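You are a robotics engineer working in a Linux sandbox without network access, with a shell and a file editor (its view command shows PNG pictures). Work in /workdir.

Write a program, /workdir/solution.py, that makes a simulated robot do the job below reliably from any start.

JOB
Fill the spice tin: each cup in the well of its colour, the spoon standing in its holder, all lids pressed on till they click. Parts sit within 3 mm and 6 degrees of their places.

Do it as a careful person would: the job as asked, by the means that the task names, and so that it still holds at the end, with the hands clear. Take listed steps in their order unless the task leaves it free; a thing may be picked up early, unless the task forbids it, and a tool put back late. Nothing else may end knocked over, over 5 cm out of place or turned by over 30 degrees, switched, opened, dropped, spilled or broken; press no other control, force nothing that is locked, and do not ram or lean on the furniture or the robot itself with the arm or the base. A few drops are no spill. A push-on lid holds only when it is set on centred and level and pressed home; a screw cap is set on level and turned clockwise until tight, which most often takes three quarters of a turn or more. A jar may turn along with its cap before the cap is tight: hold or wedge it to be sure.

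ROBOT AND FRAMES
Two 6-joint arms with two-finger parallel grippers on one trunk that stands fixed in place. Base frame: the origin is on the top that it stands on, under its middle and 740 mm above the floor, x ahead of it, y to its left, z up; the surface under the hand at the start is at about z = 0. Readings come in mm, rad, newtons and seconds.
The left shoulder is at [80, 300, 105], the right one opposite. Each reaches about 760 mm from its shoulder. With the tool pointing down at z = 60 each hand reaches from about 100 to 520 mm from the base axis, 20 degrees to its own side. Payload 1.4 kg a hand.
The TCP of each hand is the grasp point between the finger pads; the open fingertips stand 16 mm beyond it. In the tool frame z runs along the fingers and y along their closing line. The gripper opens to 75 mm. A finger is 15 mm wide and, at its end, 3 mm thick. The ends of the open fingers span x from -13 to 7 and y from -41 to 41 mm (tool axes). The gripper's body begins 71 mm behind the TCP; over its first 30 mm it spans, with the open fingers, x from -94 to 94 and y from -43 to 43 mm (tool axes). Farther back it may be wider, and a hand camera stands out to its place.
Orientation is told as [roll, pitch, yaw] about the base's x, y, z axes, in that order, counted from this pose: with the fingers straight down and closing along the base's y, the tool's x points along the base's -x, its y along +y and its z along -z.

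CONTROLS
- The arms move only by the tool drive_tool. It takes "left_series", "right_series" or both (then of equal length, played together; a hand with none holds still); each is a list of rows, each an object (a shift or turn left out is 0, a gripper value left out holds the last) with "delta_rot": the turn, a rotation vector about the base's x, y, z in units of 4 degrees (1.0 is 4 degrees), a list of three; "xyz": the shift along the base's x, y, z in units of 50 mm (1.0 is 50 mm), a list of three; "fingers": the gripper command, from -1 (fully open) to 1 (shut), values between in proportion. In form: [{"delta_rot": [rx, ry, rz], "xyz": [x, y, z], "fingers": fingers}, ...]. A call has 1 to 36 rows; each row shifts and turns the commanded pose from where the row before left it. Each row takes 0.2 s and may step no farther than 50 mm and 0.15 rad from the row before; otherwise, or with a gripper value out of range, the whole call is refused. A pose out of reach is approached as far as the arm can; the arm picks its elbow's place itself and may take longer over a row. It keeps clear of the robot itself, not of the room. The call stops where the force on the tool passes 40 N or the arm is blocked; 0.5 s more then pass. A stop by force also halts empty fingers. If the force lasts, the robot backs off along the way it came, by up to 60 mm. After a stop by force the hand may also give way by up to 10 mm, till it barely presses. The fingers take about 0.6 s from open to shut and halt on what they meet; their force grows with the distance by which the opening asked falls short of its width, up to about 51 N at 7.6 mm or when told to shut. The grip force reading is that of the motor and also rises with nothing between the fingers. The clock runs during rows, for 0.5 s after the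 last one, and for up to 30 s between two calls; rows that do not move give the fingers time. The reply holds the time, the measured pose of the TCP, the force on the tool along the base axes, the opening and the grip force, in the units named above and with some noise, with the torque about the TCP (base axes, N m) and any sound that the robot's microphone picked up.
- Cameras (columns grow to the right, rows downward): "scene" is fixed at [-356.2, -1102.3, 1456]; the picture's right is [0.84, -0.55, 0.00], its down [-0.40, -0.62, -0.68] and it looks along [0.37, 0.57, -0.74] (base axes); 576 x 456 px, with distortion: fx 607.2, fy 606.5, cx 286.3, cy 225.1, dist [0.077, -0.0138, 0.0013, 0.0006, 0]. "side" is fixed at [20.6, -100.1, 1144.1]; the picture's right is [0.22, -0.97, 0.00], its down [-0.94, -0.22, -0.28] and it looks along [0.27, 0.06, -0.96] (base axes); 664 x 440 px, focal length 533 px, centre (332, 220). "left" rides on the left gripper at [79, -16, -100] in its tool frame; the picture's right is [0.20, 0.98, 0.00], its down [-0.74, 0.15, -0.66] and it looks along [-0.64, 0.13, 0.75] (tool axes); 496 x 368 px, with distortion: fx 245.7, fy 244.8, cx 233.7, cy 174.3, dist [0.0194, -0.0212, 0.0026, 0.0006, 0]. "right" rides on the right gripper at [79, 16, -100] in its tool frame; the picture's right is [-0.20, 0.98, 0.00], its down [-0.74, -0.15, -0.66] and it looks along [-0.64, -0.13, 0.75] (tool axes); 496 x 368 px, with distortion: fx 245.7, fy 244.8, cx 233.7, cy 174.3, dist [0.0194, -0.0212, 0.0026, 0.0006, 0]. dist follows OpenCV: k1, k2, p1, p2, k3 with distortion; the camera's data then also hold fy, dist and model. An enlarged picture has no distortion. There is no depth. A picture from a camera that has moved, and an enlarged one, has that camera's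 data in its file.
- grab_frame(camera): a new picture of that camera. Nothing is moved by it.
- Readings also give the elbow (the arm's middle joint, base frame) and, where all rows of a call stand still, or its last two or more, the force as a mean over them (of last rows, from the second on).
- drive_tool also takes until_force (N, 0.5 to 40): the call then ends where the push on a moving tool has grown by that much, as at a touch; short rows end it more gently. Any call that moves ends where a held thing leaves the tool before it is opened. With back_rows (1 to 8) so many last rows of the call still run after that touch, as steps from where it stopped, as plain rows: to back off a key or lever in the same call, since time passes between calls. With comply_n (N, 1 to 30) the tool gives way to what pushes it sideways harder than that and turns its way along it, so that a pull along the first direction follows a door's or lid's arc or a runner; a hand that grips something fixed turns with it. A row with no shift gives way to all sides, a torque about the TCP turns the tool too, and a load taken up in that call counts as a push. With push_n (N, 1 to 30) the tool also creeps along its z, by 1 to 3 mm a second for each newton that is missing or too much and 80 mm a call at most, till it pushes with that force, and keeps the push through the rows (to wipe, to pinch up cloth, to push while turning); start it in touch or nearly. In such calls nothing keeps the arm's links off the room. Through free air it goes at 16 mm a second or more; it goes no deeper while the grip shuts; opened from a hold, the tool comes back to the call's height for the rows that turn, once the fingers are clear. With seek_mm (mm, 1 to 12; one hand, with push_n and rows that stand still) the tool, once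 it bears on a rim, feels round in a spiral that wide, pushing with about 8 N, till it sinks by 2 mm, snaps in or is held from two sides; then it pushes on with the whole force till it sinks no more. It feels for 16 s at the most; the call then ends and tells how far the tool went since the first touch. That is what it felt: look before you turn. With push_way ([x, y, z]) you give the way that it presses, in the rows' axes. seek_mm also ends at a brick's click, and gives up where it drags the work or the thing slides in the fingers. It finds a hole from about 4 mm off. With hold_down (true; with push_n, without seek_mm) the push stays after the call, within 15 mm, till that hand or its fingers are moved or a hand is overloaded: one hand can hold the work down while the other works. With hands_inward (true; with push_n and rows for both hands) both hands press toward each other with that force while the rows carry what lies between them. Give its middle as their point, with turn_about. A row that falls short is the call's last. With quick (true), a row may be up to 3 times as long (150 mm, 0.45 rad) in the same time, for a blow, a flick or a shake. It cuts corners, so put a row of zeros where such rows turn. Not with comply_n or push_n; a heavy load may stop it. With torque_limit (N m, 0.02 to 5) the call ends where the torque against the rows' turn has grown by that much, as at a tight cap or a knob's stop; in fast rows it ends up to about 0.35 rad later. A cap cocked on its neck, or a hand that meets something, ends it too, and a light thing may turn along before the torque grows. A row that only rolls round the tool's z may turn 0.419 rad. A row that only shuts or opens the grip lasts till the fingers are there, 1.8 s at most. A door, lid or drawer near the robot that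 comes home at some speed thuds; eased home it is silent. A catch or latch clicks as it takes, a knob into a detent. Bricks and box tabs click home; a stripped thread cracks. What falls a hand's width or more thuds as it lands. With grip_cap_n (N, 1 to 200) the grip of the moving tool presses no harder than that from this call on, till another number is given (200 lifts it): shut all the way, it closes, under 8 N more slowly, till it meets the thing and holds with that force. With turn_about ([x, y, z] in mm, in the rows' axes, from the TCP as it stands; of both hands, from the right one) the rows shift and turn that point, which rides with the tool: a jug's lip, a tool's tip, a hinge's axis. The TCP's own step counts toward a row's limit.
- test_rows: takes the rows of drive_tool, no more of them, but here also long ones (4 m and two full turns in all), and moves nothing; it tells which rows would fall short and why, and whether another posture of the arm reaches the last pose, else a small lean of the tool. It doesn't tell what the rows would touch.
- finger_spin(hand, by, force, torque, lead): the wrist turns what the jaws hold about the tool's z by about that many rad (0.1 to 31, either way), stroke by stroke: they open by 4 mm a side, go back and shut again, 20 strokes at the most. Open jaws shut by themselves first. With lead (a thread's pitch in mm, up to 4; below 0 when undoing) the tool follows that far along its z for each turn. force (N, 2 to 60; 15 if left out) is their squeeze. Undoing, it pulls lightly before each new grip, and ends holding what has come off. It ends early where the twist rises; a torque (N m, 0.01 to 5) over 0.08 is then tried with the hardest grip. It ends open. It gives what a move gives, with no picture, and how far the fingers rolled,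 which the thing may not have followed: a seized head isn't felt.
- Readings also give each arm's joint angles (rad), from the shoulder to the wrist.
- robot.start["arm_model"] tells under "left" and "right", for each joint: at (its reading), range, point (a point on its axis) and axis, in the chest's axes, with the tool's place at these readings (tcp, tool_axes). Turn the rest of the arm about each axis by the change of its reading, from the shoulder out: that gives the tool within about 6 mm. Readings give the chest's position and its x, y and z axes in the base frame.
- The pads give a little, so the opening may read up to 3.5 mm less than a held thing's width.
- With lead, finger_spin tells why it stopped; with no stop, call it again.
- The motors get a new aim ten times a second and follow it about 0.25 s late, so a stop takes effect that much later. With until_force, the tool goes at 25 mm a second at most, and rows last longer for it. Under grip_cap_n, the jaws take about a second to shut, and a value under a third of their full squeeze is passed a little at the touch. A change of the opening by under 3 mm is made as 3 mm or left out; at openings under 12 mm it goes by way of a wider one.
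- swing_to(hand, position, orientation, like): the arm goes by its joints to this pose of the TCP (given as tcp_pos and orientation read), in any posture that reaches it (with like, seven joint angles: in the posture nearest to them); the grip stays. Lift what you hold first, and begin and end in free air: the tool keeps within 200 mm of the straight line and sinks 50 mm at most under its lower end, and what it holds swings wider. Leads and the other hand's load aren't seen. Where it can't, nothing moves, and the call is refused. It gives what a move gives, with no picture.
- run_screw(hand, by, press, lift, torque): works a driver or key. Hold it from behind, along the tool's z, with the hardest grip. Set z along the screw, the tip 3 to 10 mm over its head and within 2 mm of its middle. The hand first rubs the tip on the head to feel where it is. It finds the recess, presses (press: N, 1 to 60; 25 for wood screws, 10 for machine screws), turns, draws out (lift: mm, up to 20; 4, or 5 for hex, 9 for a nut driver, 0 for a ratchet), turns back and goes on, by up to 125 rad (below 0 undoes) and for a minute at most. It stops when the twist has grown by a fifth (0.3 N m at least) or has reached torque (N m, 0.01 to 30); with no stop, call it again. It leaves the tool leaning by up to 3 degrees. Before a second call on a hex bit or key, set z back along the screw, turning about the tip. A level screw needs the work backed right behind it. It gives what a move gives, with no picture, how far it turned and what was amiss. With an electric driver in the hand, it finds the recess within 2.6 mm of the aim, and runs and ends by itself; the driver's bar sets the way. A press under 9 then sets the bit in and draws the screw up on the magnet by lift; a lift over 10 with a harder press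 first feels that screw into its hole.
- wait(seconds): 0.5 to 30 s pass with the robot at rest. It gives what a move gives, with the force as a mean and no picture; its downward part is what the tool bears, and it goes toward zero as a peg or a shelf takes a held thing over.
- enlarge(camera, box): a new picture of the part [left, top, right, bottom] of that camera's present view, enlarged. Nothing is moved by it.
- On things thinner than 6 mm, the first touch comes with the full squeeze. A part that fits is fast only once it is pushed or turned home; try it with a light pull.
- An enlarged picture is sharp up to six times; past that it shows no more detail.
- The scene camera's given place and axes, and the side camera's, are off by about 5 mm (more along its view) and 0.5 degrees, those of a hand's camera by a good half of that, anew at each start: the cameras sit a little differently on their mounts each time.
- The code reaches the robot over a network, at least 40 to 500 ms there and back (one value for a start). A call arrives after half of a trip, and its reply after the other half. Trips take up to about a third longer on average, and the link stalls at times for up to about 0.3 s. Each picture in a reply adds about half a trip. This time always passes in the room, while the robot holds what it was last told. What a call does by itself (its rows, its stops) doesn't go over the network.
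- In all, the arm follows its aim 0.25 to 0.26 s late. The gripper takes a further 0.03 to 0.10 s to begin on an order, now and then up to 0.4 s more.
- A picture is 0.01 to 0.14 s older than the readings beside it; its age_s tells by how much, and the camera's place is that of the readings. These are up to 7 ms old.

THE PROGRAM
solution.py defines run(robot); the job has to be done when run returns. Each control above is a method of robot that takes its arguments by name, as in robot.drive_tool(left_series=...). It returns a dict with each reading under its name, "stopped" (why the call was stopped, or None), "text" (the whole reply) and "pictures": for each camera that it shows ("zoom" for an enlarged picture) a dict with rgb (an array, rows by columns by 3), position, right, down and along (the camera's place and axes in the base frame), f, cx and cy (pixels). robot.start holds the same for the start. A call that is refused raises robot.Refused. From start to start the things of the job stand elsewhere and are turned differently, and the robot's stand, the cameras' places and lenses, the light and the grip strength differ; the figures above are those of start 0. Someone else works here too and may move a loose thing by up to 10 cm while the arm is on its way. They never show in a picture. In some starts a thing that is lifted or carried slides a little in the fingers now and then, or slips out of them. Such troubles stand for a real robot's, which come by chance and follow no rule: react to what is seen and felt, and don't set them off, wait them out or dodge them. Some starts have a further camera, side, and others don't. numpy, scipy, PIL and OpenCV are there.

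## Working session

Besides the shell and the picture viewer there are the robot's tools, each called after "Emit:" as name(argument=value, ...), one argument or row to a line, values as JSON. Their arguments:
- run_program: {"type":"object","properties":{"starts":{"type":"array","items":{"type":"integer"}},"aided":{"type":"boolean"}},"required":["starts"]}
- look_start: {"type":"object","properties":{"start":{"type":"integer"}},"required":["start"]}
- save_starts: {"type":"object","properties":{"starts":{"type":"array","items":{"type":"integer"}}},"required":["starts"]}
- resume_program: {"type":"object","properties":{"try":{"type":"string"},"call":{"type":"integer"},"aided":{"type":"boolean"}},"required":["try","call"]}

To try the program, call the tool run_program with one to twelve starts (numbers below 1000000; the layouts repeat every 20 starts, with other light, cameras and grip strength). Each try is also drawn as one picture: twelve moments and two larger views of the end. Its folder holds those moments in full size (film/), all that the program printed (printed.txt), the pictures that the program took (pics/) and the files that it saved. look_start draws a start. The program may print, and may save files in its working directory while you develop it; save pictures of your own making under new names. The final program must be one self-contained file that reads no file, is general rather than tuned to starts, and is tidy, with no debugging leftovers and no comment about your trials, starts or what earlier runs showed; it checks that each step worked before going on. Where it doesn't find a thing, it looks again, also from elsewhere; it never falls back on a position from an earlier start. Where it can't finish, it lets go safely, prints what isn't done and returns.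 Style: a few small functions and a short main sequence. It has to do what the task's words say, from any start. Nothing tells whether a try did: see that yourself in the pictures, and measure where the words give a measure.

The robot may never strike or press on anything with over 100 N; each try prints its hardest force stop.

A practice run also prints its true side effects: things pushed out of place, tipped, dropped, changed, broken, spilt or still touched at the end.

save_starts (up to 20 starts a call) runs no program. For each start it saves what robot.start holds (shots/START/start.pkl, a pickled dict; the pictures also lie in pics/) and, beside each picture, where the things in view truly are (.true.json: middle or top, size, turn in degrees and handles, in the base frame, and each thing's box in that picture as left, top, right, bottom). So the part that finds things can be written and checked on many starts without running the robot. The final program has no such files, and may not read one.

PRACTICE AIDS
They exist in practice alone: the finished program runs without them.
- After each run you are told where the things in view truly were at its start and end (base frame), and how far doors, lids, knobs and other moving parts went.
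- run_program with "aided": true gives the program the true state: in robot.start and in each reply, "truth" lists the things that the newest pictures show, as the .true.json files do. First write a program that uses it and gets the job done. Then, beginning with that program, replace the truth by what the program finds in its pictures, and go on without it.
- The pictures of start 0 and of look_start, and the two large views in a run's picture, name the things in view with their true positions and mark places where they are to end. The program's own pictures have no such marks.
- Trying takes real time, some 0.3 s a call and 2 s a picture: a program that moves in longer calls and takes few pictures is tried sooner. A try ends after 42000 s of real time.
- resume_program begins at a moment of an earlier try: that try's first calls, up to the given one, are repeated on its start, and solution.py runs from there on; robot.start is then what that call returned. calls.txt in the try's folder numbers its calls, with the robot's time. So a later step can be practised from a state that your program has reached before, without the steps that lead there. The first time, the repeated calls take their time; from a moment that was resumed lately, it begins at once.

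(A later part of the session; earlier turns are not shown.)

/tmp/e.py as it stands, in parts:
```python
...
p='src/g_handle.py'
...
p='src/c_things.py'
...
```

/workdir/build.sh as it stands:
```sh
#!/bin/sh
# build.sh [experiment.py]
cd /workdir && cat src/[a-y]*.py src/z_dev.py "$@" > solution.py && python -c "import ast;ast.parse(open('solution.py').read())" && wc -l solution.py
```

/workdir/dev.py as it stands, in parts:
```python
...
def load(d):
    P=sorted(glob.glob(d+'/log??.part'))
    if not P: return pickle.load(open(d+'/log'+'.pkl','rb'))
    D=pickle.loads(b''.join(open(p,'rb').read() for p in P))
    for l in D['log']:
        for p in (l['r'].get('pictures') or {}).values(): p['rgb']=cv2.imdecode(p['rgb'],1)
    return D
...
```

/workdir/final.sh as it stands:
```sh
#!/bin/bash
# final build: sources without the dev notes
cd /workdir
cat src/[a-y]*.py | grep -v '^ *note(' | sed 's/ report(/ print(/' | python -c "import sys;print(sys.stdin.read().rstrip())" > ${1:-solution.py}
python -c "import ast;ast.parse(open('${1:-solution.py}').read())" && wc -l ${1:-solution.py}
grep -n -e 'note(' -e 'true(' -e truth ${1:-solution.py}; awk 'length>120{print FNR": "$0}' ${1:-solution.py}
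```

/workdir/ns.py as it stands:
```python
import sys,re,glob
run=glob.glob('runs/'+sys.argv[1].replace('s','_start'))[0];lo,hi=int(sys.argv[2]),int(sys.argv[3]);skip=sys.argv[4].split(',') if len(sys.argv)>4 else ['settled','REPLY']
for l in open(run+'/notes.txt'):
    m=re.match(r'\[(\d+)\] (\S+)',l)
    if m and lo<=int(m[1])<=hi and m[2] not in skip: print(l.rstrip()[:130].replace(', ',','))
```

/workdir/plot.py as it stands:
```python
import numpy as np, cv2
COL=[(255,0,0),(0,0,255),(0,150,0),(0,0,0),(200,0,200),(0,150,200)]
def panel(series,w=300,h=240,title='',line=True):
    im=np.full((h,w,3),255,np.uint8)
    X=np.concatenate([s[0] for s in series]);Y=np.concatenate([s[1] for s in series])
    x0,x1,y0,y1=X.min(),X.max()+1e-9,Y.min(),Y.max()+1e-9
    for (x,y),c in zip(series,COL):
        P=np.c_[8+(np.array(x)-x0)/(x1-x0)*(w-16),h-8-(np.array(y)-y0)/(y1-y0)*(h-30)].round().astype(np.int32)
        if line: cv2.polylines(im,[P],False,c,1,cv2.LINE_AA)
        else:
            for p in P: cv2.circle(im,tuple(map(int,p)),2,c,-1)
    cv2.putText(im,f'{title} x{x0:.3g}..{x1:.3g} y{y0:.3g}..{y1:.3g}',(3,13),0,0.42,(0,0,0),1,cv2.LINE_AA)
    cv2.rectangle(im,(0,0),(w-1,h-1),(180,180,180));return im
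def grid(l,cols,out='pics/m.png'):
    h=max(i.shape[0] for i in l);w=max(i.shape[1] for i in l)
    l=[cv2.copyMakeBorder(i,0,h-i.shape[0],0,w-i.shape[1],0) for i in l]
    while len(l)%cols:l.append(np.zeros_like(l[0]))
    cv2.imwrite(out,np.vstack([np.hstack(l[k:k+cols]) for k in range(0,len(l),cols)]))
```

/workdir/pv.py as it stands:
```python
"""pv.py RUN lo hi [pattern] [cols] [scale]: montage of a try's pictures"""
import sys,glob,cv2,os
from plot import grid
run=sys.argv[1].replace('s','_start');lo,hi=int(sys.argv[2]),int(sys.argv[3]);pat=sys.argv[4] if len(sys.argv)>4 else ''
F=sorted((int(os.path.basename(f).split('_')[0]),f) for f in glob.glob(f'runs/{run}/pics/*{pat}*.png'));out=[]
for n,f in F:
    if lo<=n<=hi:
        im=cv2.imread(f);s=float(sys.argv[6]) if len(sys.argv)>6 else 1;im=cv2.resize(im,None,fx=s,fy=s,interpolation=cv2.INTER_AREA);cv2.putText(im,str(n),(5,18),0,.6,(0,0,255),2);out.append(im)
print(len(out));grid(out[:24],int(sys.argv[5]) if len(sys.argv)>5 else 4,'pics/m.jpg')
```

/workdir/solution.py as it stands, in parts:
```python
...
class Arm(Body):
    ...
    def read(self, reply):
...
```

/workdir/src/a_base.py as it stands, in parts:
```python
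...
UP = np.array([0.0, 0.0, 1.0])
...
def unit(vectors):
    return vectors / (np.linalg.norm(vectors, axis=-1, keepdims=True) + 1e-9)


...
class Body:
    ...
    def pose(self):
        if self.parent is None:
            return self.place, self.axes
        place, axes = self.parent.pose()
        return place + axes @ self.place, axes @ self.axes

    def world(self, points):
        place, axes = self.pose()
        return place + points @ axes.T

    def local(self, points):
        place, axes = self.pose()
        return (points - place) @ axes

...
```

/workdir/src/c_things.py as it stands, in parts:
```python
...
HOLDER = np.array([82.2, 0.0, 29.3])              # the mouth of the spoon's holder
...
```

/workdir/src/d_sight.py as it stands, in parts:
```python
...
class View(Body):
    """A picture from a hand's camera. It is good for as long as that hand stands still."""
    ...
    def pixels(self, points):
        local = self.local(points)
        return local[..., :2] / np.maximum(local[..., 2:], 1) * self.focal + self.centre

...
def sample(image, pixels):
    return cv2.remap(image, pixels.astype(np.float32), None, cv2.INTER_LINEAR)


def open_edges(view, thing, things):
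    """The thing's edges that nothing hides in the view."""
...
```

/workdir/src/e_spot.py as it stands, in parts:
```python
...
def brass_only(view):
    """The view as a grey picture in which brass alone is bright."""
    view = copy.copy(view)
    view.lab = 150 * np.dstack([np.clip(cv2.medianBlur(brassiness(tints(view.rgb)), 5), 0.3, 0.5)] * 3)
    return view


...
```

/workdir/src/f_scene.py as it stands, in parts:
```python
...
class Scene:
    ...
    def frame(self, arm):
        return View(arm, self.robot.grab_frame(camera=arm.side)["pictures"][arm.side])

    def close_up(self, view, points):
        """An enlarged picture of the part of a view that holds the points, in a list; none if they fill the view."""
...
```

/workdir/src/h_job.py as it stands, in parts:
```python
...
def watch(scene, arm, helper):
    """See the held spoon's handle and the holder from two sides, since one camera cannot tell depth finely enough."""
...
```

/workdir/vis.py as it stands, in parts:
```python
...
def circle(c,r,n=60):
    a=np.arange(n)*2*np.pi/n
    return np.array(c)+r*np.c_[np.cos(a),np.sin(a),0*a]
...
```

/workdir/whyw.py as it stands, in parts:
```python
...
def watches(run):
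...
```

View /workdir/pics/m.jpg

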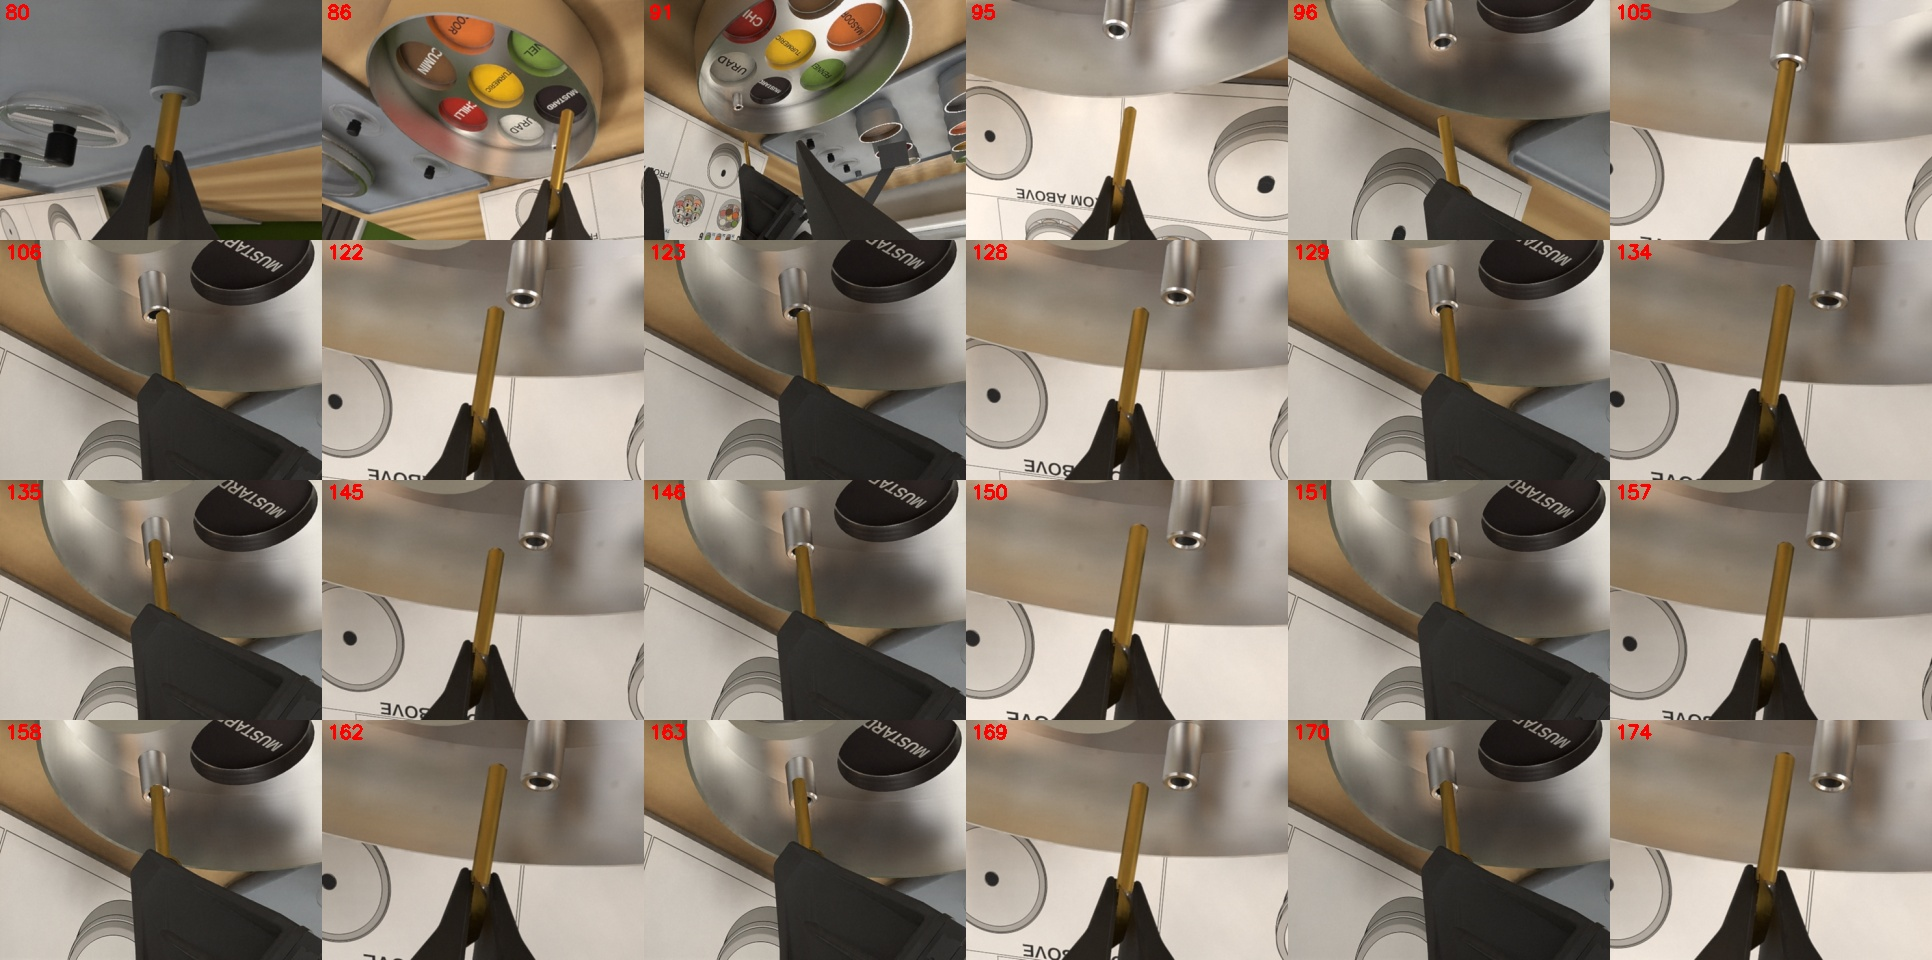

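```bash
cd /workdir; cat x6.py; ./build.sh x6.py
```

```text
def run(robot):
    robot,S=begin(robot)
    try:
        if 'STATE' not in globals(): survey(S)
        stand_spoon(S)
        park(S,S.left);park(S,S.right)
    except Trouble as e: note('TROUBLE',e)
    finally: robot.save()
1540 solution.py
```

Emit:
run_program(
  starts=[102,42,44,46,50,51],
  aided=true,
)

```text
start 102: the program crashed; ended at 148 s after 98 calls; force stops 0; side effects: spice spoon is still touched; picture: runs/034_start102/film.png
truly, at the start (base frame, mm): round spice tin middle [393.0, -106.0, 25.0], turned -80.0 degrees; mustard cup middle [252.0, 90.0, 25.0], turned -88.0 degrees; masoor cup middle [248.0, 182.0, 25.0], turned -88.0 degrees; turmeric cup middle [245.0, 274.0, 25.0], turned -88.0 degrees; fennel cup middle [241.0, 366.0, 25.0], turned -88.0 degrees; cumin cup middle [356.0, 94.0, 25.0], turned -88.0 degrees; chilli cup middle [352.0, 186.0, 25.0], turned -88.0 degrees; urad cup middle [349.0, 278.0, 25.0], turned -88.0 degrees; clear cup lid middle [345.0, 369.0, 16.0], turned -88.0 degrees; clear cup lid middle [460.0, 98.0, 16.0], turned -88.0 degrees; clear cup lid middle [456.0, 189.0, 16.0], turned -88.0 degrees; clear cup lid middle [453.0, 281.0, 16.0], turned -88.0 degrees; clear cup lid middle [247.0, -294.0, 16.0], turned -92.0 degrees; clear cup lid middle [351.0, -297.0, 16.0], turned -92.0 degrees; clear cup lid middle [455.0, -300.0, 16.0], turned -92.0 degrees; big window lid middle [344.0, -472.0, 30.0], turned -92.0 degrees
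truly, at the end (base frame, mm): round spice tin middle [393.0, -106.0, 25.0], turned -80.0 degrees; little brass spoon middle [474.0, -91.0, 63.0], turned -34.0 degrees; mustard cup middle [252.0, 90.0, 25.0], turned -88.0 degrees; masoor cup middle [248.0, 182.0, 25.0], turned -88.0 degrees; turmeric cup middle [245.0, 274.0, 25.0], turned -88.0 degrees; fennel cup middle [241.0, 366.0, 25.0], turned -88.0 degrees; cumin cup middle [356.0, 94.0, 25.0], turned -88.0 degrees; chilli cup middle [352.0, 186.0, 25.0], turned -88.0 degrees; urad cup middle [349.0, 278.0, 25.0], turned -88.0 degrees; clear cup lid middle [345.0, 369.0, 16.0], turned -88.0 degrees; clear cup lid middle [460.0, 98.0, 16.0], turned -88.0 degrees; clear cup lid middle [456.0, 190.0, 16.0], turned -88.0 degrees; clear cup lid middle [453.0, 281.0, 16.0], turned -88.0 degrees; clear cup lid middle [247.0, -294.0, 16.0], turned -92.0 degrees; clear cup lid middle [351.0, -297.0, 16.0], turned -92.0 degrees; clear cup lid middle [455.0, -300.0, 16.0], turned -92.0 degrees
Traceback (most recent call last):
  File "solution.py", line 1537, in run
    stand_spoon(S)
    ~~~~~~~~~~~^^^
  File "solution.py", line 1365, in stand_spoon
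    insert(arm, tin, HOLDER - 6 * UP - short, 5, 0.9, lambda: watch(scene, arm, helper))
    ~~~~~~^^^^^^^^^^^^^^^^^^^^^^^^^^^^^^^^^^^^^^^^^^^^^^^^^^^^^^^^^^^^^^^^^^^^^^^^^^^^^^
  File "solution.py", line 1158, in insert
    note("mouth", miss(), np.degrees(arm.held.pose()[1][:2, 2]), true(scene, arm.held))
                                                                      ^^^^^
NameError: name 'scene' is not defined. Did you mean: 'Scene'?

start 42: the program crashed; ended at 145 s after 90 calls; force stops 0; side effects: spice spoon is still touched; picture: runs/034_start42/film.png
truly, at the start (base frame, mm): round spice tin middle [393.0, -106.0, 25.0], turned -80.0 degrees; little brass spoon middle [450.0, 373.0, 30.0], turned -88.0 degrees; mustard cup middle [252.0, 90.0, 25.0], turned -88.0 degrees; masoor cup middle [248.0, 182.0, 25.0], turned -88.0 degrees; turmeric cup middle [245.0, 274.0, 25.0], turned -88.0 degrees; fennel cup middle [241.0, 366.0, 25.0], turned -88.0 degrees; cumin cup middle [356.0, 94.0, 25.0], turned -88.0 degrees; chilli cup middle [352.0, 186.0, 25.0], turned -88.0 degrees; urad cup middle [349.0, 278.0, 25.0], turned -88.0 degrees; clear cup lid middle [345.0, 369.0, 16.0], turned -88.0 degrees; clear cup lid middle [460.0, 98.0, 16.0], turned -88.0 degrees; clear cup lid middle [456.0, 189.0, 16.0], turned -88.0 degrees; clear cup lid middle [453.0, 281.0, 16.0], turned -88.0 degrees; clear cup lid middle [247.0, -294.0, 16.0], turned -92.0 degrees; clear cup lid middle [351.0, -297.0, 16.0], turned -92.0 degrees; clear cup lid middle [455.0, -300.0, 16.0], turned -92.0 degrees
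truly, at the end (base frame, mm): round spice tin middle [393.0, -106.0, 25.0], turned -80.0 degrees; little brass spoon middle [472.0, -90.0, 63.0], turned -41.0 degrees; mustard cup middle [252.0, 90.0, 25.0], turned -88.0 degrees; masoor cup middle [248.0, 182.0, 25.0], turned -88.0 degrees; turmeric cup middle [245.0, 274.0, 25.0], turned -88.0 degrees; fennel cup middle [242.0, 366.0, 25.0], turned -88.0 degrees; cumin cup middle [356.0, 94.0, 25.0], turned -88.0 degrees; chilli cup middle [352.0, 186.0, 25.0], turned -88.0 degrees; urad cup middle [349.0, 278.0, 25.0], turned -88.0 degrees; clear cup lid middle [345.0, 370.0, 16.0], turned -88.0 degrees; clear cup lid middle [460.0, 98.0, 16.0], turned -88.0 degrees; clear cup lid middle [456.0, 189.0, 16.0], turned -88.0 degrees; clear cup lid middle [453.0, 281.0, 16.0], turned -88.0 degrees; clear cup lid middle [247.0, -294.0, 16.0], turned -92.0 degrees; clear cup lid middle [351.0, -297.0, 16.0], turned -92.0 degrees; clear cup lid middle [455.0, -300.0, 16.0], turned -92.0 degrees
Traceback (most recent call last):
  File "solution.py", line 1537, in run
    stand_spoon(S)
    ~~~~~~~~~~~^^^
  File "solution.py", line 1365, in stand_spoon
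    insert(arm, tin, HOLDER - 6 * UP - short, 5, 0.9, lambda: watch(scene, arm, helper))
    ~~~~~~^^^^^^^^^^^^^^^^^^^^^^^^^^^^^^^^^^^^^^^^^^^^^^^^^^^^^^^^^^^^^^^^^^^^^^^^^^^^^^
  File "solution.py", line 1158, in insert
    note("mouth", miss(), np.degrees(arm.held.pose()[1][:2, 2]), true(scene, arm.held))
                                                                      ^^^^^
NameError: name 'scene' is not defined. Did you mean: 'Scene'?

start 44: the program crashed; ended at 153 s after 91 calls; force stops 0; side effects: spice spoon is still touched; picture: runs/034_start44/film.png
truly, at the start (base frame, mm): round spice tin middle [361.0, -272.0, 25.0], turned -89.0 degrees; little brass spoon middle [447.0, 208.0, 30.0], turned -88.0 degrees; mustard cup middle [250.0, -76.0, 25.0], turned -88.0 degrees; masoor cup middle [246.0, 16.0, 25.0], turned -88.0 degrees; turmeric cup middle [242.0, 108.0, 25.0], turned -88.0 degrees; fennel cup middle [239.0, 200.0, 25.0], turned -88.0 degrees; cumin cup middle [354.0, -72.0, 25.0], turned -88.0 degrees; chilli cup middle [350.0, 20.0, 25.0], turned -88.0 degrees; urad cup middle [346.0, 112.0, 25.0], turned -88.0 degrees; clear cup lid middle [343.0, 204.0, 16.0], turned -88.0 degrees; clear cup lid middle [458.0, -68.0, 16.0], turned -88.0 degrees; clear cup lid middle [454.0, 24.0, 16.0], turned -88.0 degrees; clear cup lid middle [450.0, 116.0, 16.0], turned -88.0 degrees; clear cup lid middle [240.0, -447.0, 16.0], turned -89.0 degrees; clear cup lid middle [344.0, -445.0, 16.0], turned -89.0 degrees; clear cup lid middle [448.0, -442.0, 16.0], turned -89.0 degrees
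truly, at the end (base frame, mm): round spice tin middle [361.0, -272.0, 25.0], turned -89.0 degrees; little brass spoon middle [443.0, -271.0, 59.0], turned -174.0 degrees; mustard cup middle [250.0, -76.0, 25.0], turned -88.0 degrees; masoor cup middle [246.0, 16.0, 25.0], turned -88.0 degrees; turmeric cup middle [242.0, 108.0, 25.0], turned -88.0 degrees; fennel cup middle [239.0, 200.0, 25.0], turned -88.0 degrees; cumin cup middle [354.0, -72.0, 25.0], turned -88.0 degrees; chilli cup middle [350.0, 20.0, 25.0], turned -88.0 degrees; urad cup middle [346.0, 112.0, 25.0], turned -88.0 degrees; clear cup lid middle [343.0, 204.0, 16.0], turned -88.0 degrees; clear cup lid middle [458.0, -68.0, 16.0], turned -88.0 degrees; clear cup lid middle [454.0, 24.0, 16.0], turned -88.0 degrees; clear cup lid middle [450.0, 116.0, 16.0], turned -88.0 degrees; clear cup lid middle [240.0, -447.0, 16.0], turned -89.0 degrees; clear cup lid middle [344.0, -445.0, 16.0], turned -89.0 degrees; clear cup lid middle [448.0, -442.0, 16.0], turned -89.0 degrees
Traceback (most recent call last):
  File "solution.py", line 1537, in run
    stand_spoon(S)
    ~~~~~~~~~~~^^^
  File "solution.py", line 1365, in stand_spoon
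    insert(arm, tin, HOLDER - 6 * UP - short, 5, 0.9, lambda: watch(scene, arm, helper))
    ~~~~~~^^^^^^^^^^^^^^^^^^^^^^^^^^^^^^^^^^^^^^^^^^^^^^^^^^^^^^^^^^^^^^^^^^^^^^^^^^^^^^
  File "solution.py", line 1158, in insert
    note("mouth", miss(), np.degrees(arm.held.pose()[1][:2, 2]), true(scene, arm.held))
                                                                      ^^^^^
NameError: name 'scene' is not defined. Did you mean: 'Scene'?

start 46: the program crashed; ended at 149 s after 94 calls; force stops 0; side effects: spice spoon is still touched; picture: runs/034_start46/film.png
truly, at the start (base frame, mm): round spice tin middle [384.0, -300.0, 25.0], turned -88.0 degrees; little brass spoon middle [439.0, 176.0, 30.0], turned -87.0 degrees; mustard cup middle [245.0, -111.0, 25.0], turned -87.0 degrees; masoor cup middle [240.0, -19.0, 25.0], turned -87.0 degrees; turmeric cup middle [236.0, 73.0, 25.0], turned -87.0 degrees; fennel cup middle [231.0, 165.0, 25.0], turned -87.0 degrees; cumin cup middle [349.0, -105.0, 25.0], turned -87.0 degrees; chilli cup middle [344.0, -14.0, 25.0], turned -87.0 degrees; urad cup middle [339.0, 78.0, 25.0], turned -87.0 degrees; clear cup lid middle [335.0, 170.0, 16.0], turned -87.0 degrees; clear cup lid middle [453.0, -100.0, 16.0], turned -87.0 degrees; clear cup lid middle [448.0, -8.0, 16.0], turned -87.0 degrees; clear cup lid middle [443.0, 84.0, 16.0], turned -87.0 degrees; clear cup lid middle [243.0, -489.0, 16.0], turned -90.0 degrees; clear cup lid middle [347.0, -488.0, 16.0], turned -90.0 degrees; clear cup lid middle [451.0, -488.0, 16.0], turned -90.0 degrees
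truly, at the end (base frame, mm): round spice tin middle [384.0, -300.0, 25.0], turned -88.0 degrees; little brass spoon middle [466.0, -299.0, 59.0], turned -178.0 degrees; mustard cup middle [246.0, -111.0, 25.0], turned -87.0 degrees; masoor cup middle [241.0, -19.0, 25.0], turned -87.0 degrees; turmeric cup middle [236.0, 73.0, 25.0], turned -87.0 degrees; fennel cup middle [231.0, 165.0, 25.0], turned -87.0 degrees; cumin cup middle [349.0, -105.0, 25.0], turned -87.0 degrees; chilli cup middle [345.0, -14.0, 25.0], turned -87.0 degrees; urad cup middle [340.0, 78.0, 25.0], turned -87.0 degrees; clear cup lid middle [335.0, 170.0, 16.0], turned -87.0 degrees; clear cup lid middle [453.0, -100.0, 16.0], turned -87.0 degrees; clear cup lid middle [449.0, -8.0, 16.0], turned -87.0 degrees; clear cup lid middle [444.0, 84.0, 16.0], turned -87.0 degrees; clear cup lid middle [243.0, -489.0, 16.0], turned -90.0 degrees; clear cup lid middle [347.0, -488.0, 16.0], turned -90.0 degrees; clear cup lid middle [451.0, -488.0, 16.0], turned -90.0 degrees
Traceback (most recent call last):
  File "solution.py", line 1537, in run
    stand_spoon(S)
    ~~~~~~~~~~~^^^
  File "solution.py", line 1365, in stand_spoon
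    insert(arm, tin, HOLDER - 6 * UP - short, 5, 0.9, lambda: watch(scene, arm, helper))
    ~~~~~~^^^^^^^^^^^^^^^^^^^^^^^^^^^^^^^^^^^^^^^^^^^^^^^^^^^^^^^^^^^^^^^^^^^^^^^^^^^^^^
  File "solution.py", line 1158, in insert
    note("mouth", miss(), np.degrees(arm.held.pose()[1][:2, 2]), true(scene, arm.held))
                                                                      ^^^^^
NameError: name 'scene' is not defined. Did you mean: 'Scene'?

start 50: the program crashed; ended at 143 s after 93 calls; force stops 0; side effects: spice spoon is still touched; picture: runs/034_start50/film.png
truly, at the start (base frame, mm): round spice tin middle [312.0, -303.0, 25.0], turned -87.0 degrees; little brass spoon middle [418.0, 153.0, 30.0], turned -90.0 degrees; mustard cup middle [210.0, -123.0, 25.0], turned -90.0 degrees; masoor cup middle [210.0, -31.0, 25.0], turned -90.0 degrees; turmeric cup middle [210.0, 61.0, 25.0], turned -90.0 degrees; fennel cup middle [210.0, 153.0, 25.0], turned -90.0 degrees; cumin cup middle [314.0, -123.0, 25.0], turned -90.0 degrees; chilli cup middle [314.0, -31.0, 25.0], turned -90.0 degrees; urad cup middle [314.0, 61.0, 25.0], turned -90.0 degrees; clear cup lid middle [314.0, 153.0, 16.0], turned -90.0 degrees; clear cup lid middle [418.0, -123.0, 16.0], turned -90.0 degrees; clear cup lid middle [418.0, -31.0, 16.0], turned -90.0 degrees; clear cup lid middle [418.0, 61.0, 16.0], turned -90.0 degrees; clear cup lid middle [210.0, -475.0, 16.0], turned -90.0 degrees; clear cup lid middle [314.0, -475.0, 16.0], turned -90.0 degrees; clear cup lid middle [418.0, -475.0, 16.0], turned -90.0 degrees
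truly, at the end (base frame, mm): round spice tin middle [312.0, -303.0, 25.0], turned -87.0 degrees; little brass spoon middle [393.0, -299.0, 58.0], turned 178.0 degrees; mustard cup middle [210.0, -123.0, 25.0], turned -90.0 degrees; masoor cup middle [210.0, -31.0, 25.0], turned -90.0 degrees; turmeric cup middle [210.0, 61.0, 25.0], turned -90.0 degrees; fennel cup middle [210.0, 153.0, 25.0], turned -90.0 degrees; cumin cup middle [314.0, -123.0, 25.0], turned -90.0 degrees; chilli cup middle [314.0, -31.0, 25.0], turned -90.0 degrees; urad cup middle [314.0, 61.0, 25.0], turned -90.0 degrees; clear cup lid middle [314.0, 153.0, 16.0], turned -90.0 degrees; clear cup lid middle [418.0, -123.0, 16.0], turned -90.0 degrees; clear cup lid middle [418.0, -31.0, 16.0], turned -90.0 degrees; clear cup lid middle [418.0, 61.0, 16.0], turned -90.0 degrees; clear cup lid middle [210.0, -475.0, 16.0], turned -90.0 degrees; clear cup lid middle [314.0, -475.0, 16.0], turned -90.0 degrees; clear cup lid middle [418.0, -475.0, 16.0], turned -90.0 degrees
Traceback (most recent call last):
  File "solution.py", line 1537, in run
    stand_spoon(S)
    ~~~~~~~~~~~^^^
  File "solution.py", line 1365, in stand_spoon
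    insert(arm, tin, HOLDER - 6 * UP - short, 5, 0.9, lambda: watch(scene, arm, helper))
    ~~~~~~^^^^^^^^^^^^^^^^^^^^^^^^^^^^^^^^^^^^^^^^^^^^^^^^^^^^^^^^^^^^^^^^^^^^^^^^^^^^^^
  File "solution.py", line 1158, in insert
    note("mouth", miss(), np.degrees(arm.held.pose()[1][:2, 2]), true(scene, arm.held))
                                                                      ^^^^^
NameError: name 'scene' is not defined. Did you mean: 'Scene'?

start 51: the program crashed; ended at 167 s after 98 calls; force stops 0; side effects: spice spoon is still touched; picture: runs/034_start51/film.png
truly, at the start (base frame, mm): round spice tin middle [400.0, -115.0, 25.0], turned -98.0 degrees; little brass spoon middle [451.0, 371.0, 30.0], turned -88.0 degrees; mustard cup middle [252.0, 89.0, 25.0], turned -88.0 degrees; masoor cup middle [249.0, 181.0, 25.0], turned -88.0 degrees; turmeric cup middle [246.0, 273.0, 25.0], turned -88.0 degrees; fennel cup middle [243.0, 365.0, 25.0], turned -88.0 degrees; cumin cup middle [355.0, 92.0, 25.0], turned -88.0 degrees; chilli cup middle [353.0, 184.0, 25.0], turned -88.0 degrees; urad cup middle [350.0, 276.0, 25.0], turned -88.0 degrees; clear cup lid middle [347.0, 368.0, 16.0], turned -88.0 degrees; clear cup lid middle [459.0, 95.0, 16.0], turned -88.0 degrees; clear cup lid middle [457.0, 187.0, 16.0], turned -88.0 degrees; clear cup lid middle [454.0, 279.0, 16.0], turned -88.0 degrees; clear cup lid middle [239.0, -297.0, 16.0], turned -90.0 degrees; clear cup lid middle [343.0, -297.0, 16.0], turned -90.0 degrees; clear cup lid middle [447.0, -297.0, 16.0], turned -90.0 degrees
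truly, at the end (base frame, mm): round spice tin middle [400.0, -115.0, 25.0], turned -98.0 degrees; little brass spoon middle [480.0, -127.0, 60.0], turned -34.0 degrees; mustard cup middle [252.0, 89.0, 25.0], turned -88.0 degrees; masoor cup middle [249.0, 181.0, 25.0], turned -88.0 degrees; turmeric cup middle [246.0, 273.0, 25.0], turned -88.0 degrees; fennel cup middle [243.0, 365.0, 25.0], turned -88.0 degrees; cumin cup middle [355.0, 92.0, 25.0], turned -88.0 degrees; chilli cup middle [353.0, 184.0, 25.0], turned -88.0 degrees; urad cup middle [350.0, 276.0, 25.0], turned -88.0 degrees; clear cup lid middle [347.0, 368.0, 16.0], turned -88.0 degrees; clear cup lid middle [459.0, 95.0, 16.0], turned -88.0 degrees; clear cup lid middle [457.0, 187.0, 16.0], turned -88.0 degrees; clear cup lid middle [454.0, 279.0, 16.0], turned -88.0 degrees; clear cup lid middle [239.0, -297.0, 16.0], turned -90.0 degrees; clear cup lid middle [343.0, -297.0, 16.0], turned -90.0 degrees; clear cup lid middle [447.0, -297.0, 16.0], turned -90.0 degrees
Traceback (most recent call last):
  File "solution.py", line 1537, in run
    stand_spoon(S)
    ~~~~~~~~~~~^^^
  File "solution.py", line 1365, in stand_spoon
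    insert(arm, tin, HOLDER - 6 * UP - short, 5, 0.9, lambda: watch(scene, arm, helper))
    ~~~~~~^^^^^^^^^^^^^^^^^^^^^^^^^^^^^^^^^^^^^^^^^^^^^^^^^^^^^^^^^^^^^^^^^^^^^^^^^^^^^^
  File "solution.py", line 1158, in insert
    note("mouth", miss(), np.degrees(arm.held.pose()[1][:2, 2]), true(scene, arm.held))
                                                                      ^^^^^
NameError: name 'scene' is not defined. Did you mean: 'Scene'?
```

```bash
cd /workdir && sed -i 's/true(scene, arm.held)/true(None, arm.held)/' src/g_handle.py && cat > undefined.py <<'E'
import symtable,builtins,sys
s=open('solution.py').read();top=symtable.symtable(s,'s','exec')
G={x.get_name() for x in top.get_symbols() if x.is_assigned() or x.is_imported() or x.is_namespace()}|set(dir(builtins))|{'STATE'}
def walk(t):
    for x in t.get_symbols():
        if x.is_global() and x.is_referenced() and x.get_name() not in G: print('UNDEFINED',t.get_name(),x.get_name())
    for c in t.get_children(): walk(c)
walk(top)
E
echo "python undefined.py" >> build.sh; echo "python undefined.py" >> final.sh; ./build.sh x6.py; python ns.py 034s102 70 100 | cut -c1-150; python whyw.py 1 034s102:all 034s42:all 034s44:all 034s46:all 034s50:all 034s51:all
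```

```text
1540 solution.py
[70] gripped 4.7 [2.0,-0.3,0.6] [-0.0,0.3,0.0]
[72] lifted [-0.6,-0.5,-0.1] [-0.1,-0.2,0.1]
[84] watch [80.1,73.1] [3.0,0.8,-4.0]
[98] watch [79.5,85.5] [3.0,1.5,-2.0]
84 [0.73] seek [ 8.1 10.2 -5.6] foot [93.2 10.1 49. ] [-0.8 -0.7] mid [92.8  9.8] pinch [-2.7 -0.5  6.5] [[91.9, 12.2, 51.0, 2]]
98 [0.86] seek [0.1 0.6 2. ] foot [83.5  0.1 36.9] [-0.7 -0. ] mid [83.2  0.1] pinch [-2.6 -0.7  6.7] [[82.3, 2.5, 37.0, 1]]
80 [0.82] seek [11.5  8.  -5. ] foot [92.9  8.5 57.1] [ 2.2 -2.9] mid [93.7  7. ] pinch [-5.5 -0.7  5.8] [[92.6, 10.5, 57.0, 4]]
90 [0.85] seek [-0.7  0.8  2.1] foot [80.4  1.9 36.4] [ 0.7 -0.2] mid [80.7  1.7] pinch [-5.4 -0.6  5.8] [[80.5, 4.2, 36.0, 1]]
85 [0.84] seek [-3.3 -2.5  1.1] foot [77.6 -3.3 55.9] [0.2 0.3] mid [77.7 -3.2] pinch [-4.2  0.1  5.5] [[78.0, -2.4, 55.0, 0]]
91 [0.85] seek [-0.6  0.   0.9] foot [81.8  0.  33.2] [-0.3  0.1] mid [81.6  0.1] pinch [-3.3  0.3  6.2] [[82.0, 0.6, 33.0, 1]]
84 [0.86] seek [ 0.3 -3.7 -0.7] foot [81.1 -2.8 55.4] [0.6 0.2] mid [81.3 -2.8] pinch [-0.8  0.3  7.9] [[81.0, -1.3, 55.0, 1]]
94 [0.85] seek [ 0.1 -0.3 -0. ] foot [81.8 -0.5 33.5] [0.5 0.1] mid [82.1 -0.5] pinch [-1.1  0.4  7.6] [[82.0, 0.8, 33.0, 0]]
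83 [0.85] seek [ 1.5  9.3 -1.3] foot [83.4 10.1 54.8] [1.  0.2] mid [83.8 10.2] pinch [-4.5  0.5  7. ] [[83.6, 10.2, 55.0, 1]]
93 [0.86] seek [-0.  1.  0.] foot [80.7  0.9 32.4] [0.3 0.3] mid [80.9  1. ] pinch [-4.1  0.5  7.3] [[80.1, 0.4, 32.0, 0]]
84 [0.85] seek [ 3.4  5.8 -2.8] foot [84.7  6.9 53.3] [-1.2 -0.1] mid [84.2  6.8] pinch [-2.3 -0.2  5.3] [[83.2, 2.9, 53.0, 2]]
98 [0.86] seek [-0.1 -0.3 -0.3] foot [81.5 -0.3 33.9] [ 0.2 -0.1] mid [81.6 -0.4] pinch [-2.5 -0.1  5.1] [[80.8, -3.4, 34.0, 1]]
```

```bash
cd /workdir && cat runs/033_start102/pics/105_zoom.json | head -c 600; echo; ls runs/033_start102/pics | grep -E '^(09[3-6]|10[3-6]|12[0-3])_.*png' | tr '\n' ' '; cat > t18.py <<'E'
from whyw import *
import glob
def pic(n):
    f=glob.glob('runs/033_start102/pics/%03d_*.png'%n)[0];p=json.load(open(f[:-3]+'json'));p['rgb']=cv2.imread(f)[...,::-1];p['position']=np.array(p['position']);return p
def cases102():
    n,make=next(watches('034_start102'));S,a,h,T=make()
    V={x:S.frame(x) for x in (a,h)}
    def setpose(x,p):
        axes=Rotation.from_matrix(np.array([p[k] for k in("right","down","along")]).T).as_matrix()
        x.read_axes=axes@V[x].axes.T;x.read_tcp=p['position']-x.read_axes@(V[x].place-x.mount);x.place,x.axes=x.read_tcp+x.shift,x.skew@x.read_axes
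    for n in (93,103,120,126,132):
        setpose(a,pic(n));setpose(h,pic(n+1))
        S.frame=lambda x:View(x,pic(n+(x is h)));S.close_up=lambda v,p:[View(v.parent,pic(n+2+(v.parent is h)))]
        yield n,S,a,h
if __name__=='__main__':
  SK=dev.seek
  def sk(*a): r=SK(*a);print('   seek',r.round(1));return r
  dev.seek=sk;dev.note=print
  for n,S,a,h in cases102():
    b=S.tin.world(HOLDER);watch(S,a,h);print(n,(S.tin.world(HOLDER)-b).round(1),S.tin.local(a.held.pose()[0]).round(1))
E
python t18.py
```

```text
{"position": [343.8, -77.1, 97.2], "right": [0.116, 0.9885, -0.097], "down": [0.11, 0.0843, 0.9904], "along": [0.9872, -0.1256, -0.0989], "f": 688.8, "cx": 237.6, "cy": 352.7, "age_s": 0.038}
093_left.png 094_right.png 095_zoom.png 096_zoom.png 103_left.png 104_right.png 105_zoom.png 106_zoom.png 120_left.png 121_right.png 122_zoom.png 123_zoom.png    seek [-1.4 -9.2 -0.3]
   seek [ 0.3 -2.4  1.1]
watch [78.34 84.07] [0.47 1.86 0.1 ]
93 [-0.8 -0.3 -0. ] [94.3  8.2 56. ]
   seek [1.  1.2 1.8]
   seek [-0.4 -8.   1.5]
watch [77.57 86.41] [ 4.64  8.15 -4.11]
103 [ 0. -0. -0.] [85.4  7.6 26.4]
   seek [0.2 0.6 0.3]
   seek [ 0.8  7.6 -0.3]
watch [77.37 86.  ] [-1.46  0.46 -3.28]
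120 [-0.  -0.1 -0. ] [73.1 -5.5 37.2]
   seek [-0.9  0.1 -1.8]
   seek [0. 0. 0.]
watch [77.82 85.78] [-1.2   0.45 -1.39]
126 [-0.  0. -0.] [72.3 -8.7 39.4]
   seek [0. 0. 0.]
   seek [0. 0. 0.]
watch [75.35 86.29] [-1.26  0.46 -1.38]
132 [ 0.  0. -0.] [ 72.9 -10.5  30.2]
```

```bash
cd /workdir && cat > t19.py <<'E'
from t18 import *
out=[]
def sk(view,thing,screens,reach):
    points, ways = open_edges(view, thing, screens)
    sight = unit(points.mean(0) - view.pose()[0])
    aside, steps = unit(np.cross(sight, UP)), np.linspace(-reach, reach, 61)
    shifts = np.array(list(itertools.product(steps, steps))) @ [aside, np.cross(aside, sight)]
    normal = 1.5 * unit(view.pixels(points + 0.1 * ways) - view.pixels(points))[:, ::-1] * [1, -1]
    spots, smooth = view.pixels(points + shifts[:, None]), cv2.GaussianBlur(view.lab, None, 1)
    strength = ((sample(smooth, spots + normal) - sample(smooth, spots - normal)) ** 2).sum(2)
    sc=(strength / (strength + 50) * sample(view.free, spots)).sum(1);k=sc.argmax()
    im=np.ascontiguousarray((view.rgb*255).astype(np.uint8)[...,::-1])
    for q in view.pixels(points): cv2.circle(im,tuple(int(round(x)) for x in q),1,(255,0,0),-1)
    for q in spots[k]: cv2.circle(im,tuple(int(round(x)) for x in q),2,(0,0,255),-1)
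    m=cv2.applyColorMap((255*sc.reshape(61,61).T/sc.max()).astype(np.uint8),cv2.COLORMAP_JET);im[-122:,:122]=cv2.resize(m,None,fx=2,fy=2)
    out.append(im);return shifts[k]
dev.seek=sk
for n,S,a,h in cases102():
    watch(S,a,h)
    if n==120: break
grid(out,3,'pics/m.jpg')
E
python t19.py
```

```text
(no output)
```

View /workdir/pics/m.jpg

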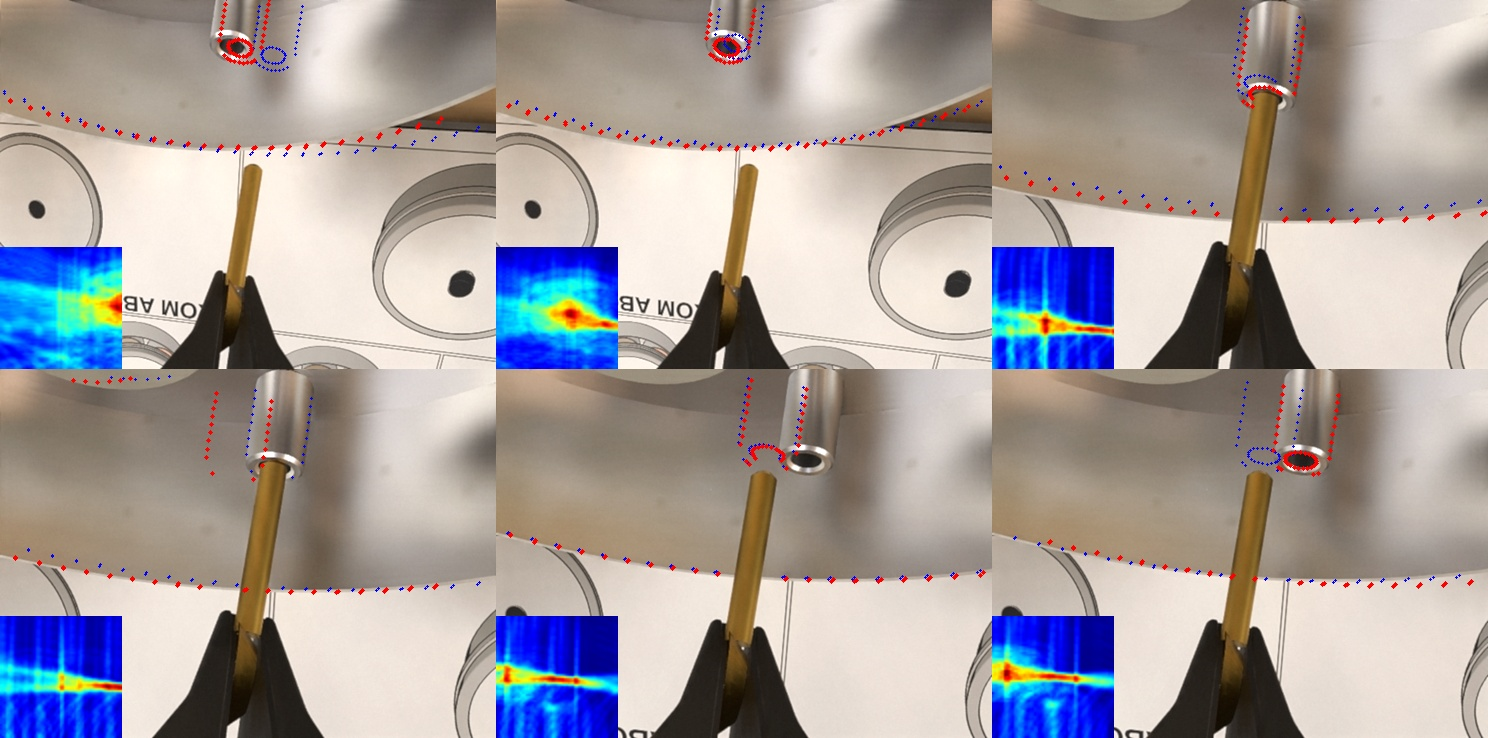

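```bash
cd /workdir && cat > t20.py <<'E'
from t18 import *
import os
from multiprocessing import Pool
def score(view,thing,screens,reach,near,mask,K,step=1.5):
    points, ways = open_edges(view, thing, screens)
    k=np.linalg.norm(points-thing.world(HOLDER),axis=1)<near;points,ways=points[k],ways[k]
    sight = unit(points.mean(0) - view.pose()[0])
    aside, steps = unit(np.cross(sight, UP)), np.linspace(-reach, reach, 81)
    shifts = np.array(list(itertools.product(steps, steps))) @ [aside, np.cross(aside, sight)]
    normal = step * unit(view.pixels(points + 0.1 * ways) - view.pixels(points))[:, ::-1] * [1, -1]
    spots, smooth = view.pixels(points + shifts[:, None]), cv2.GaussianBlur(view.lab, None, 1)
    strength = ((sample(smooth, spots + normal) - sample(smooth, spots - normal)) ** 2).sum(2)
    al=normal[:,::-1]*[1,-1];other=((sample(smooth, spots + al) - sample(smooth, spots - al)) ** 2).sum(2)
    free=view.free
    if mask&1: free=free*(cv2.dilate(brass_only(view).lab[...,0],np.ones((7,7)))<60)
    sc=(strength / (strength + K+(mask&2)*2*other) * sample(free, spots)).sum(1)
    d=np.linalg.norm(shifts,axis=1);return sc[d>3.5].max()/sc[d<2].max(),d[d<2][sc[d<2].argmax()]
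VAR=[(500,0,50,1),(32,0,50,1),(32,1,50,0),(32,3,50,0),(32,3,15,0),(20,3,50,0),(20,3,15,0),(40,3,25,0),(32,2,25,1)]
def one(S,a,h):
    try: watch(S,a,h)
    except Trouble: return
    v=S.close_up(S.frame(a),0)[0]
    return [score(v,S.tin,S.things if s else [S.tin],16,n,m,K) for n,m,K,s in VAR]
def do(run):
    cv2.setNumThreads(1);R=[]
    for k,(n,make) in enumerate(watches(run)):
        if k>=5 or (run=='030_start26' and k>0): break
        r=one(*make()[:3])
        if r: R.append((run,n,r))
    return R
if __name__=='__main__':
    runs=[r for r in sorted(p.split('/')[1] for p in glob.glob('runs/0[23]*/log00.part')) if r>='029' and r!='029_start25']
    with Pool(2) as P: A=sum(P.map(do,runs,1),[])
    X=np.array([r for _,_,r in A]);print(len(A))
    for i,v in enumerate(VAR): print(v,np.percentile(X[:,i,0],[50,90,97,100]).round(2),np.percentile(X[:,i,1],[50,90,100]).round(2),[A[k][:2] for k in np.argsort(-X[:,i,0])[:2]])
E
time python t20.py
```

```text
72
(500, 0, 50, 1) [0.75 0.89 0.94 1.13] [0.   0.76 1.79] [('029_start37', 116), ('034_start102', 84)]
(32, 0, 50, 1) [0.61 0.73 0.76 1.09] [0.   0.89 1.79] [('029_start37', 116), ('029_start37', 84)]
(32, 1, 50, 0) [0.64 0.76 0.83 0.89] [0.4  1.17 1.79] [('029_start37', 116), ('030_start25', 99)]
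(32, 3, 50, 0) [0.56 0.71 0.84 0.92] [0.4  1.17 1.79] [('029_start37', 116), ('030_start29', 105)]
(32, 3, 15, 0) [0.59 0.74 0.81 0.97] [0.4  1.17 2.  ] [('029_start37', 116), ('030_start29', 105)]
(20, 3, 50, 0) [0.55 0.81 0.83 0.89] [0.4  1.56 2.  ] [('030_start36', 99), ('031_start23', 95)]
(20, 3, 15, 0) [0.58 0.83 0.85 0.92] [0.4  1.17 2.  ] [('030_start36', 99), ('031_start23', 95)]
(40, 3, 25, 0) [0.64 0.78 0.86 0.99] [0.2  0.88 1.79] [('029_start37', 116), ('030_start29', 105)]
(32, 2, 25, 1) [0.55 0.68 0.76 1.04] [0.4  0.89 1.79] [('029_start37', 116), ('029_start37', 84)]
real	0m56.155s
user	1m35.840s
sys	0m3.436s
```

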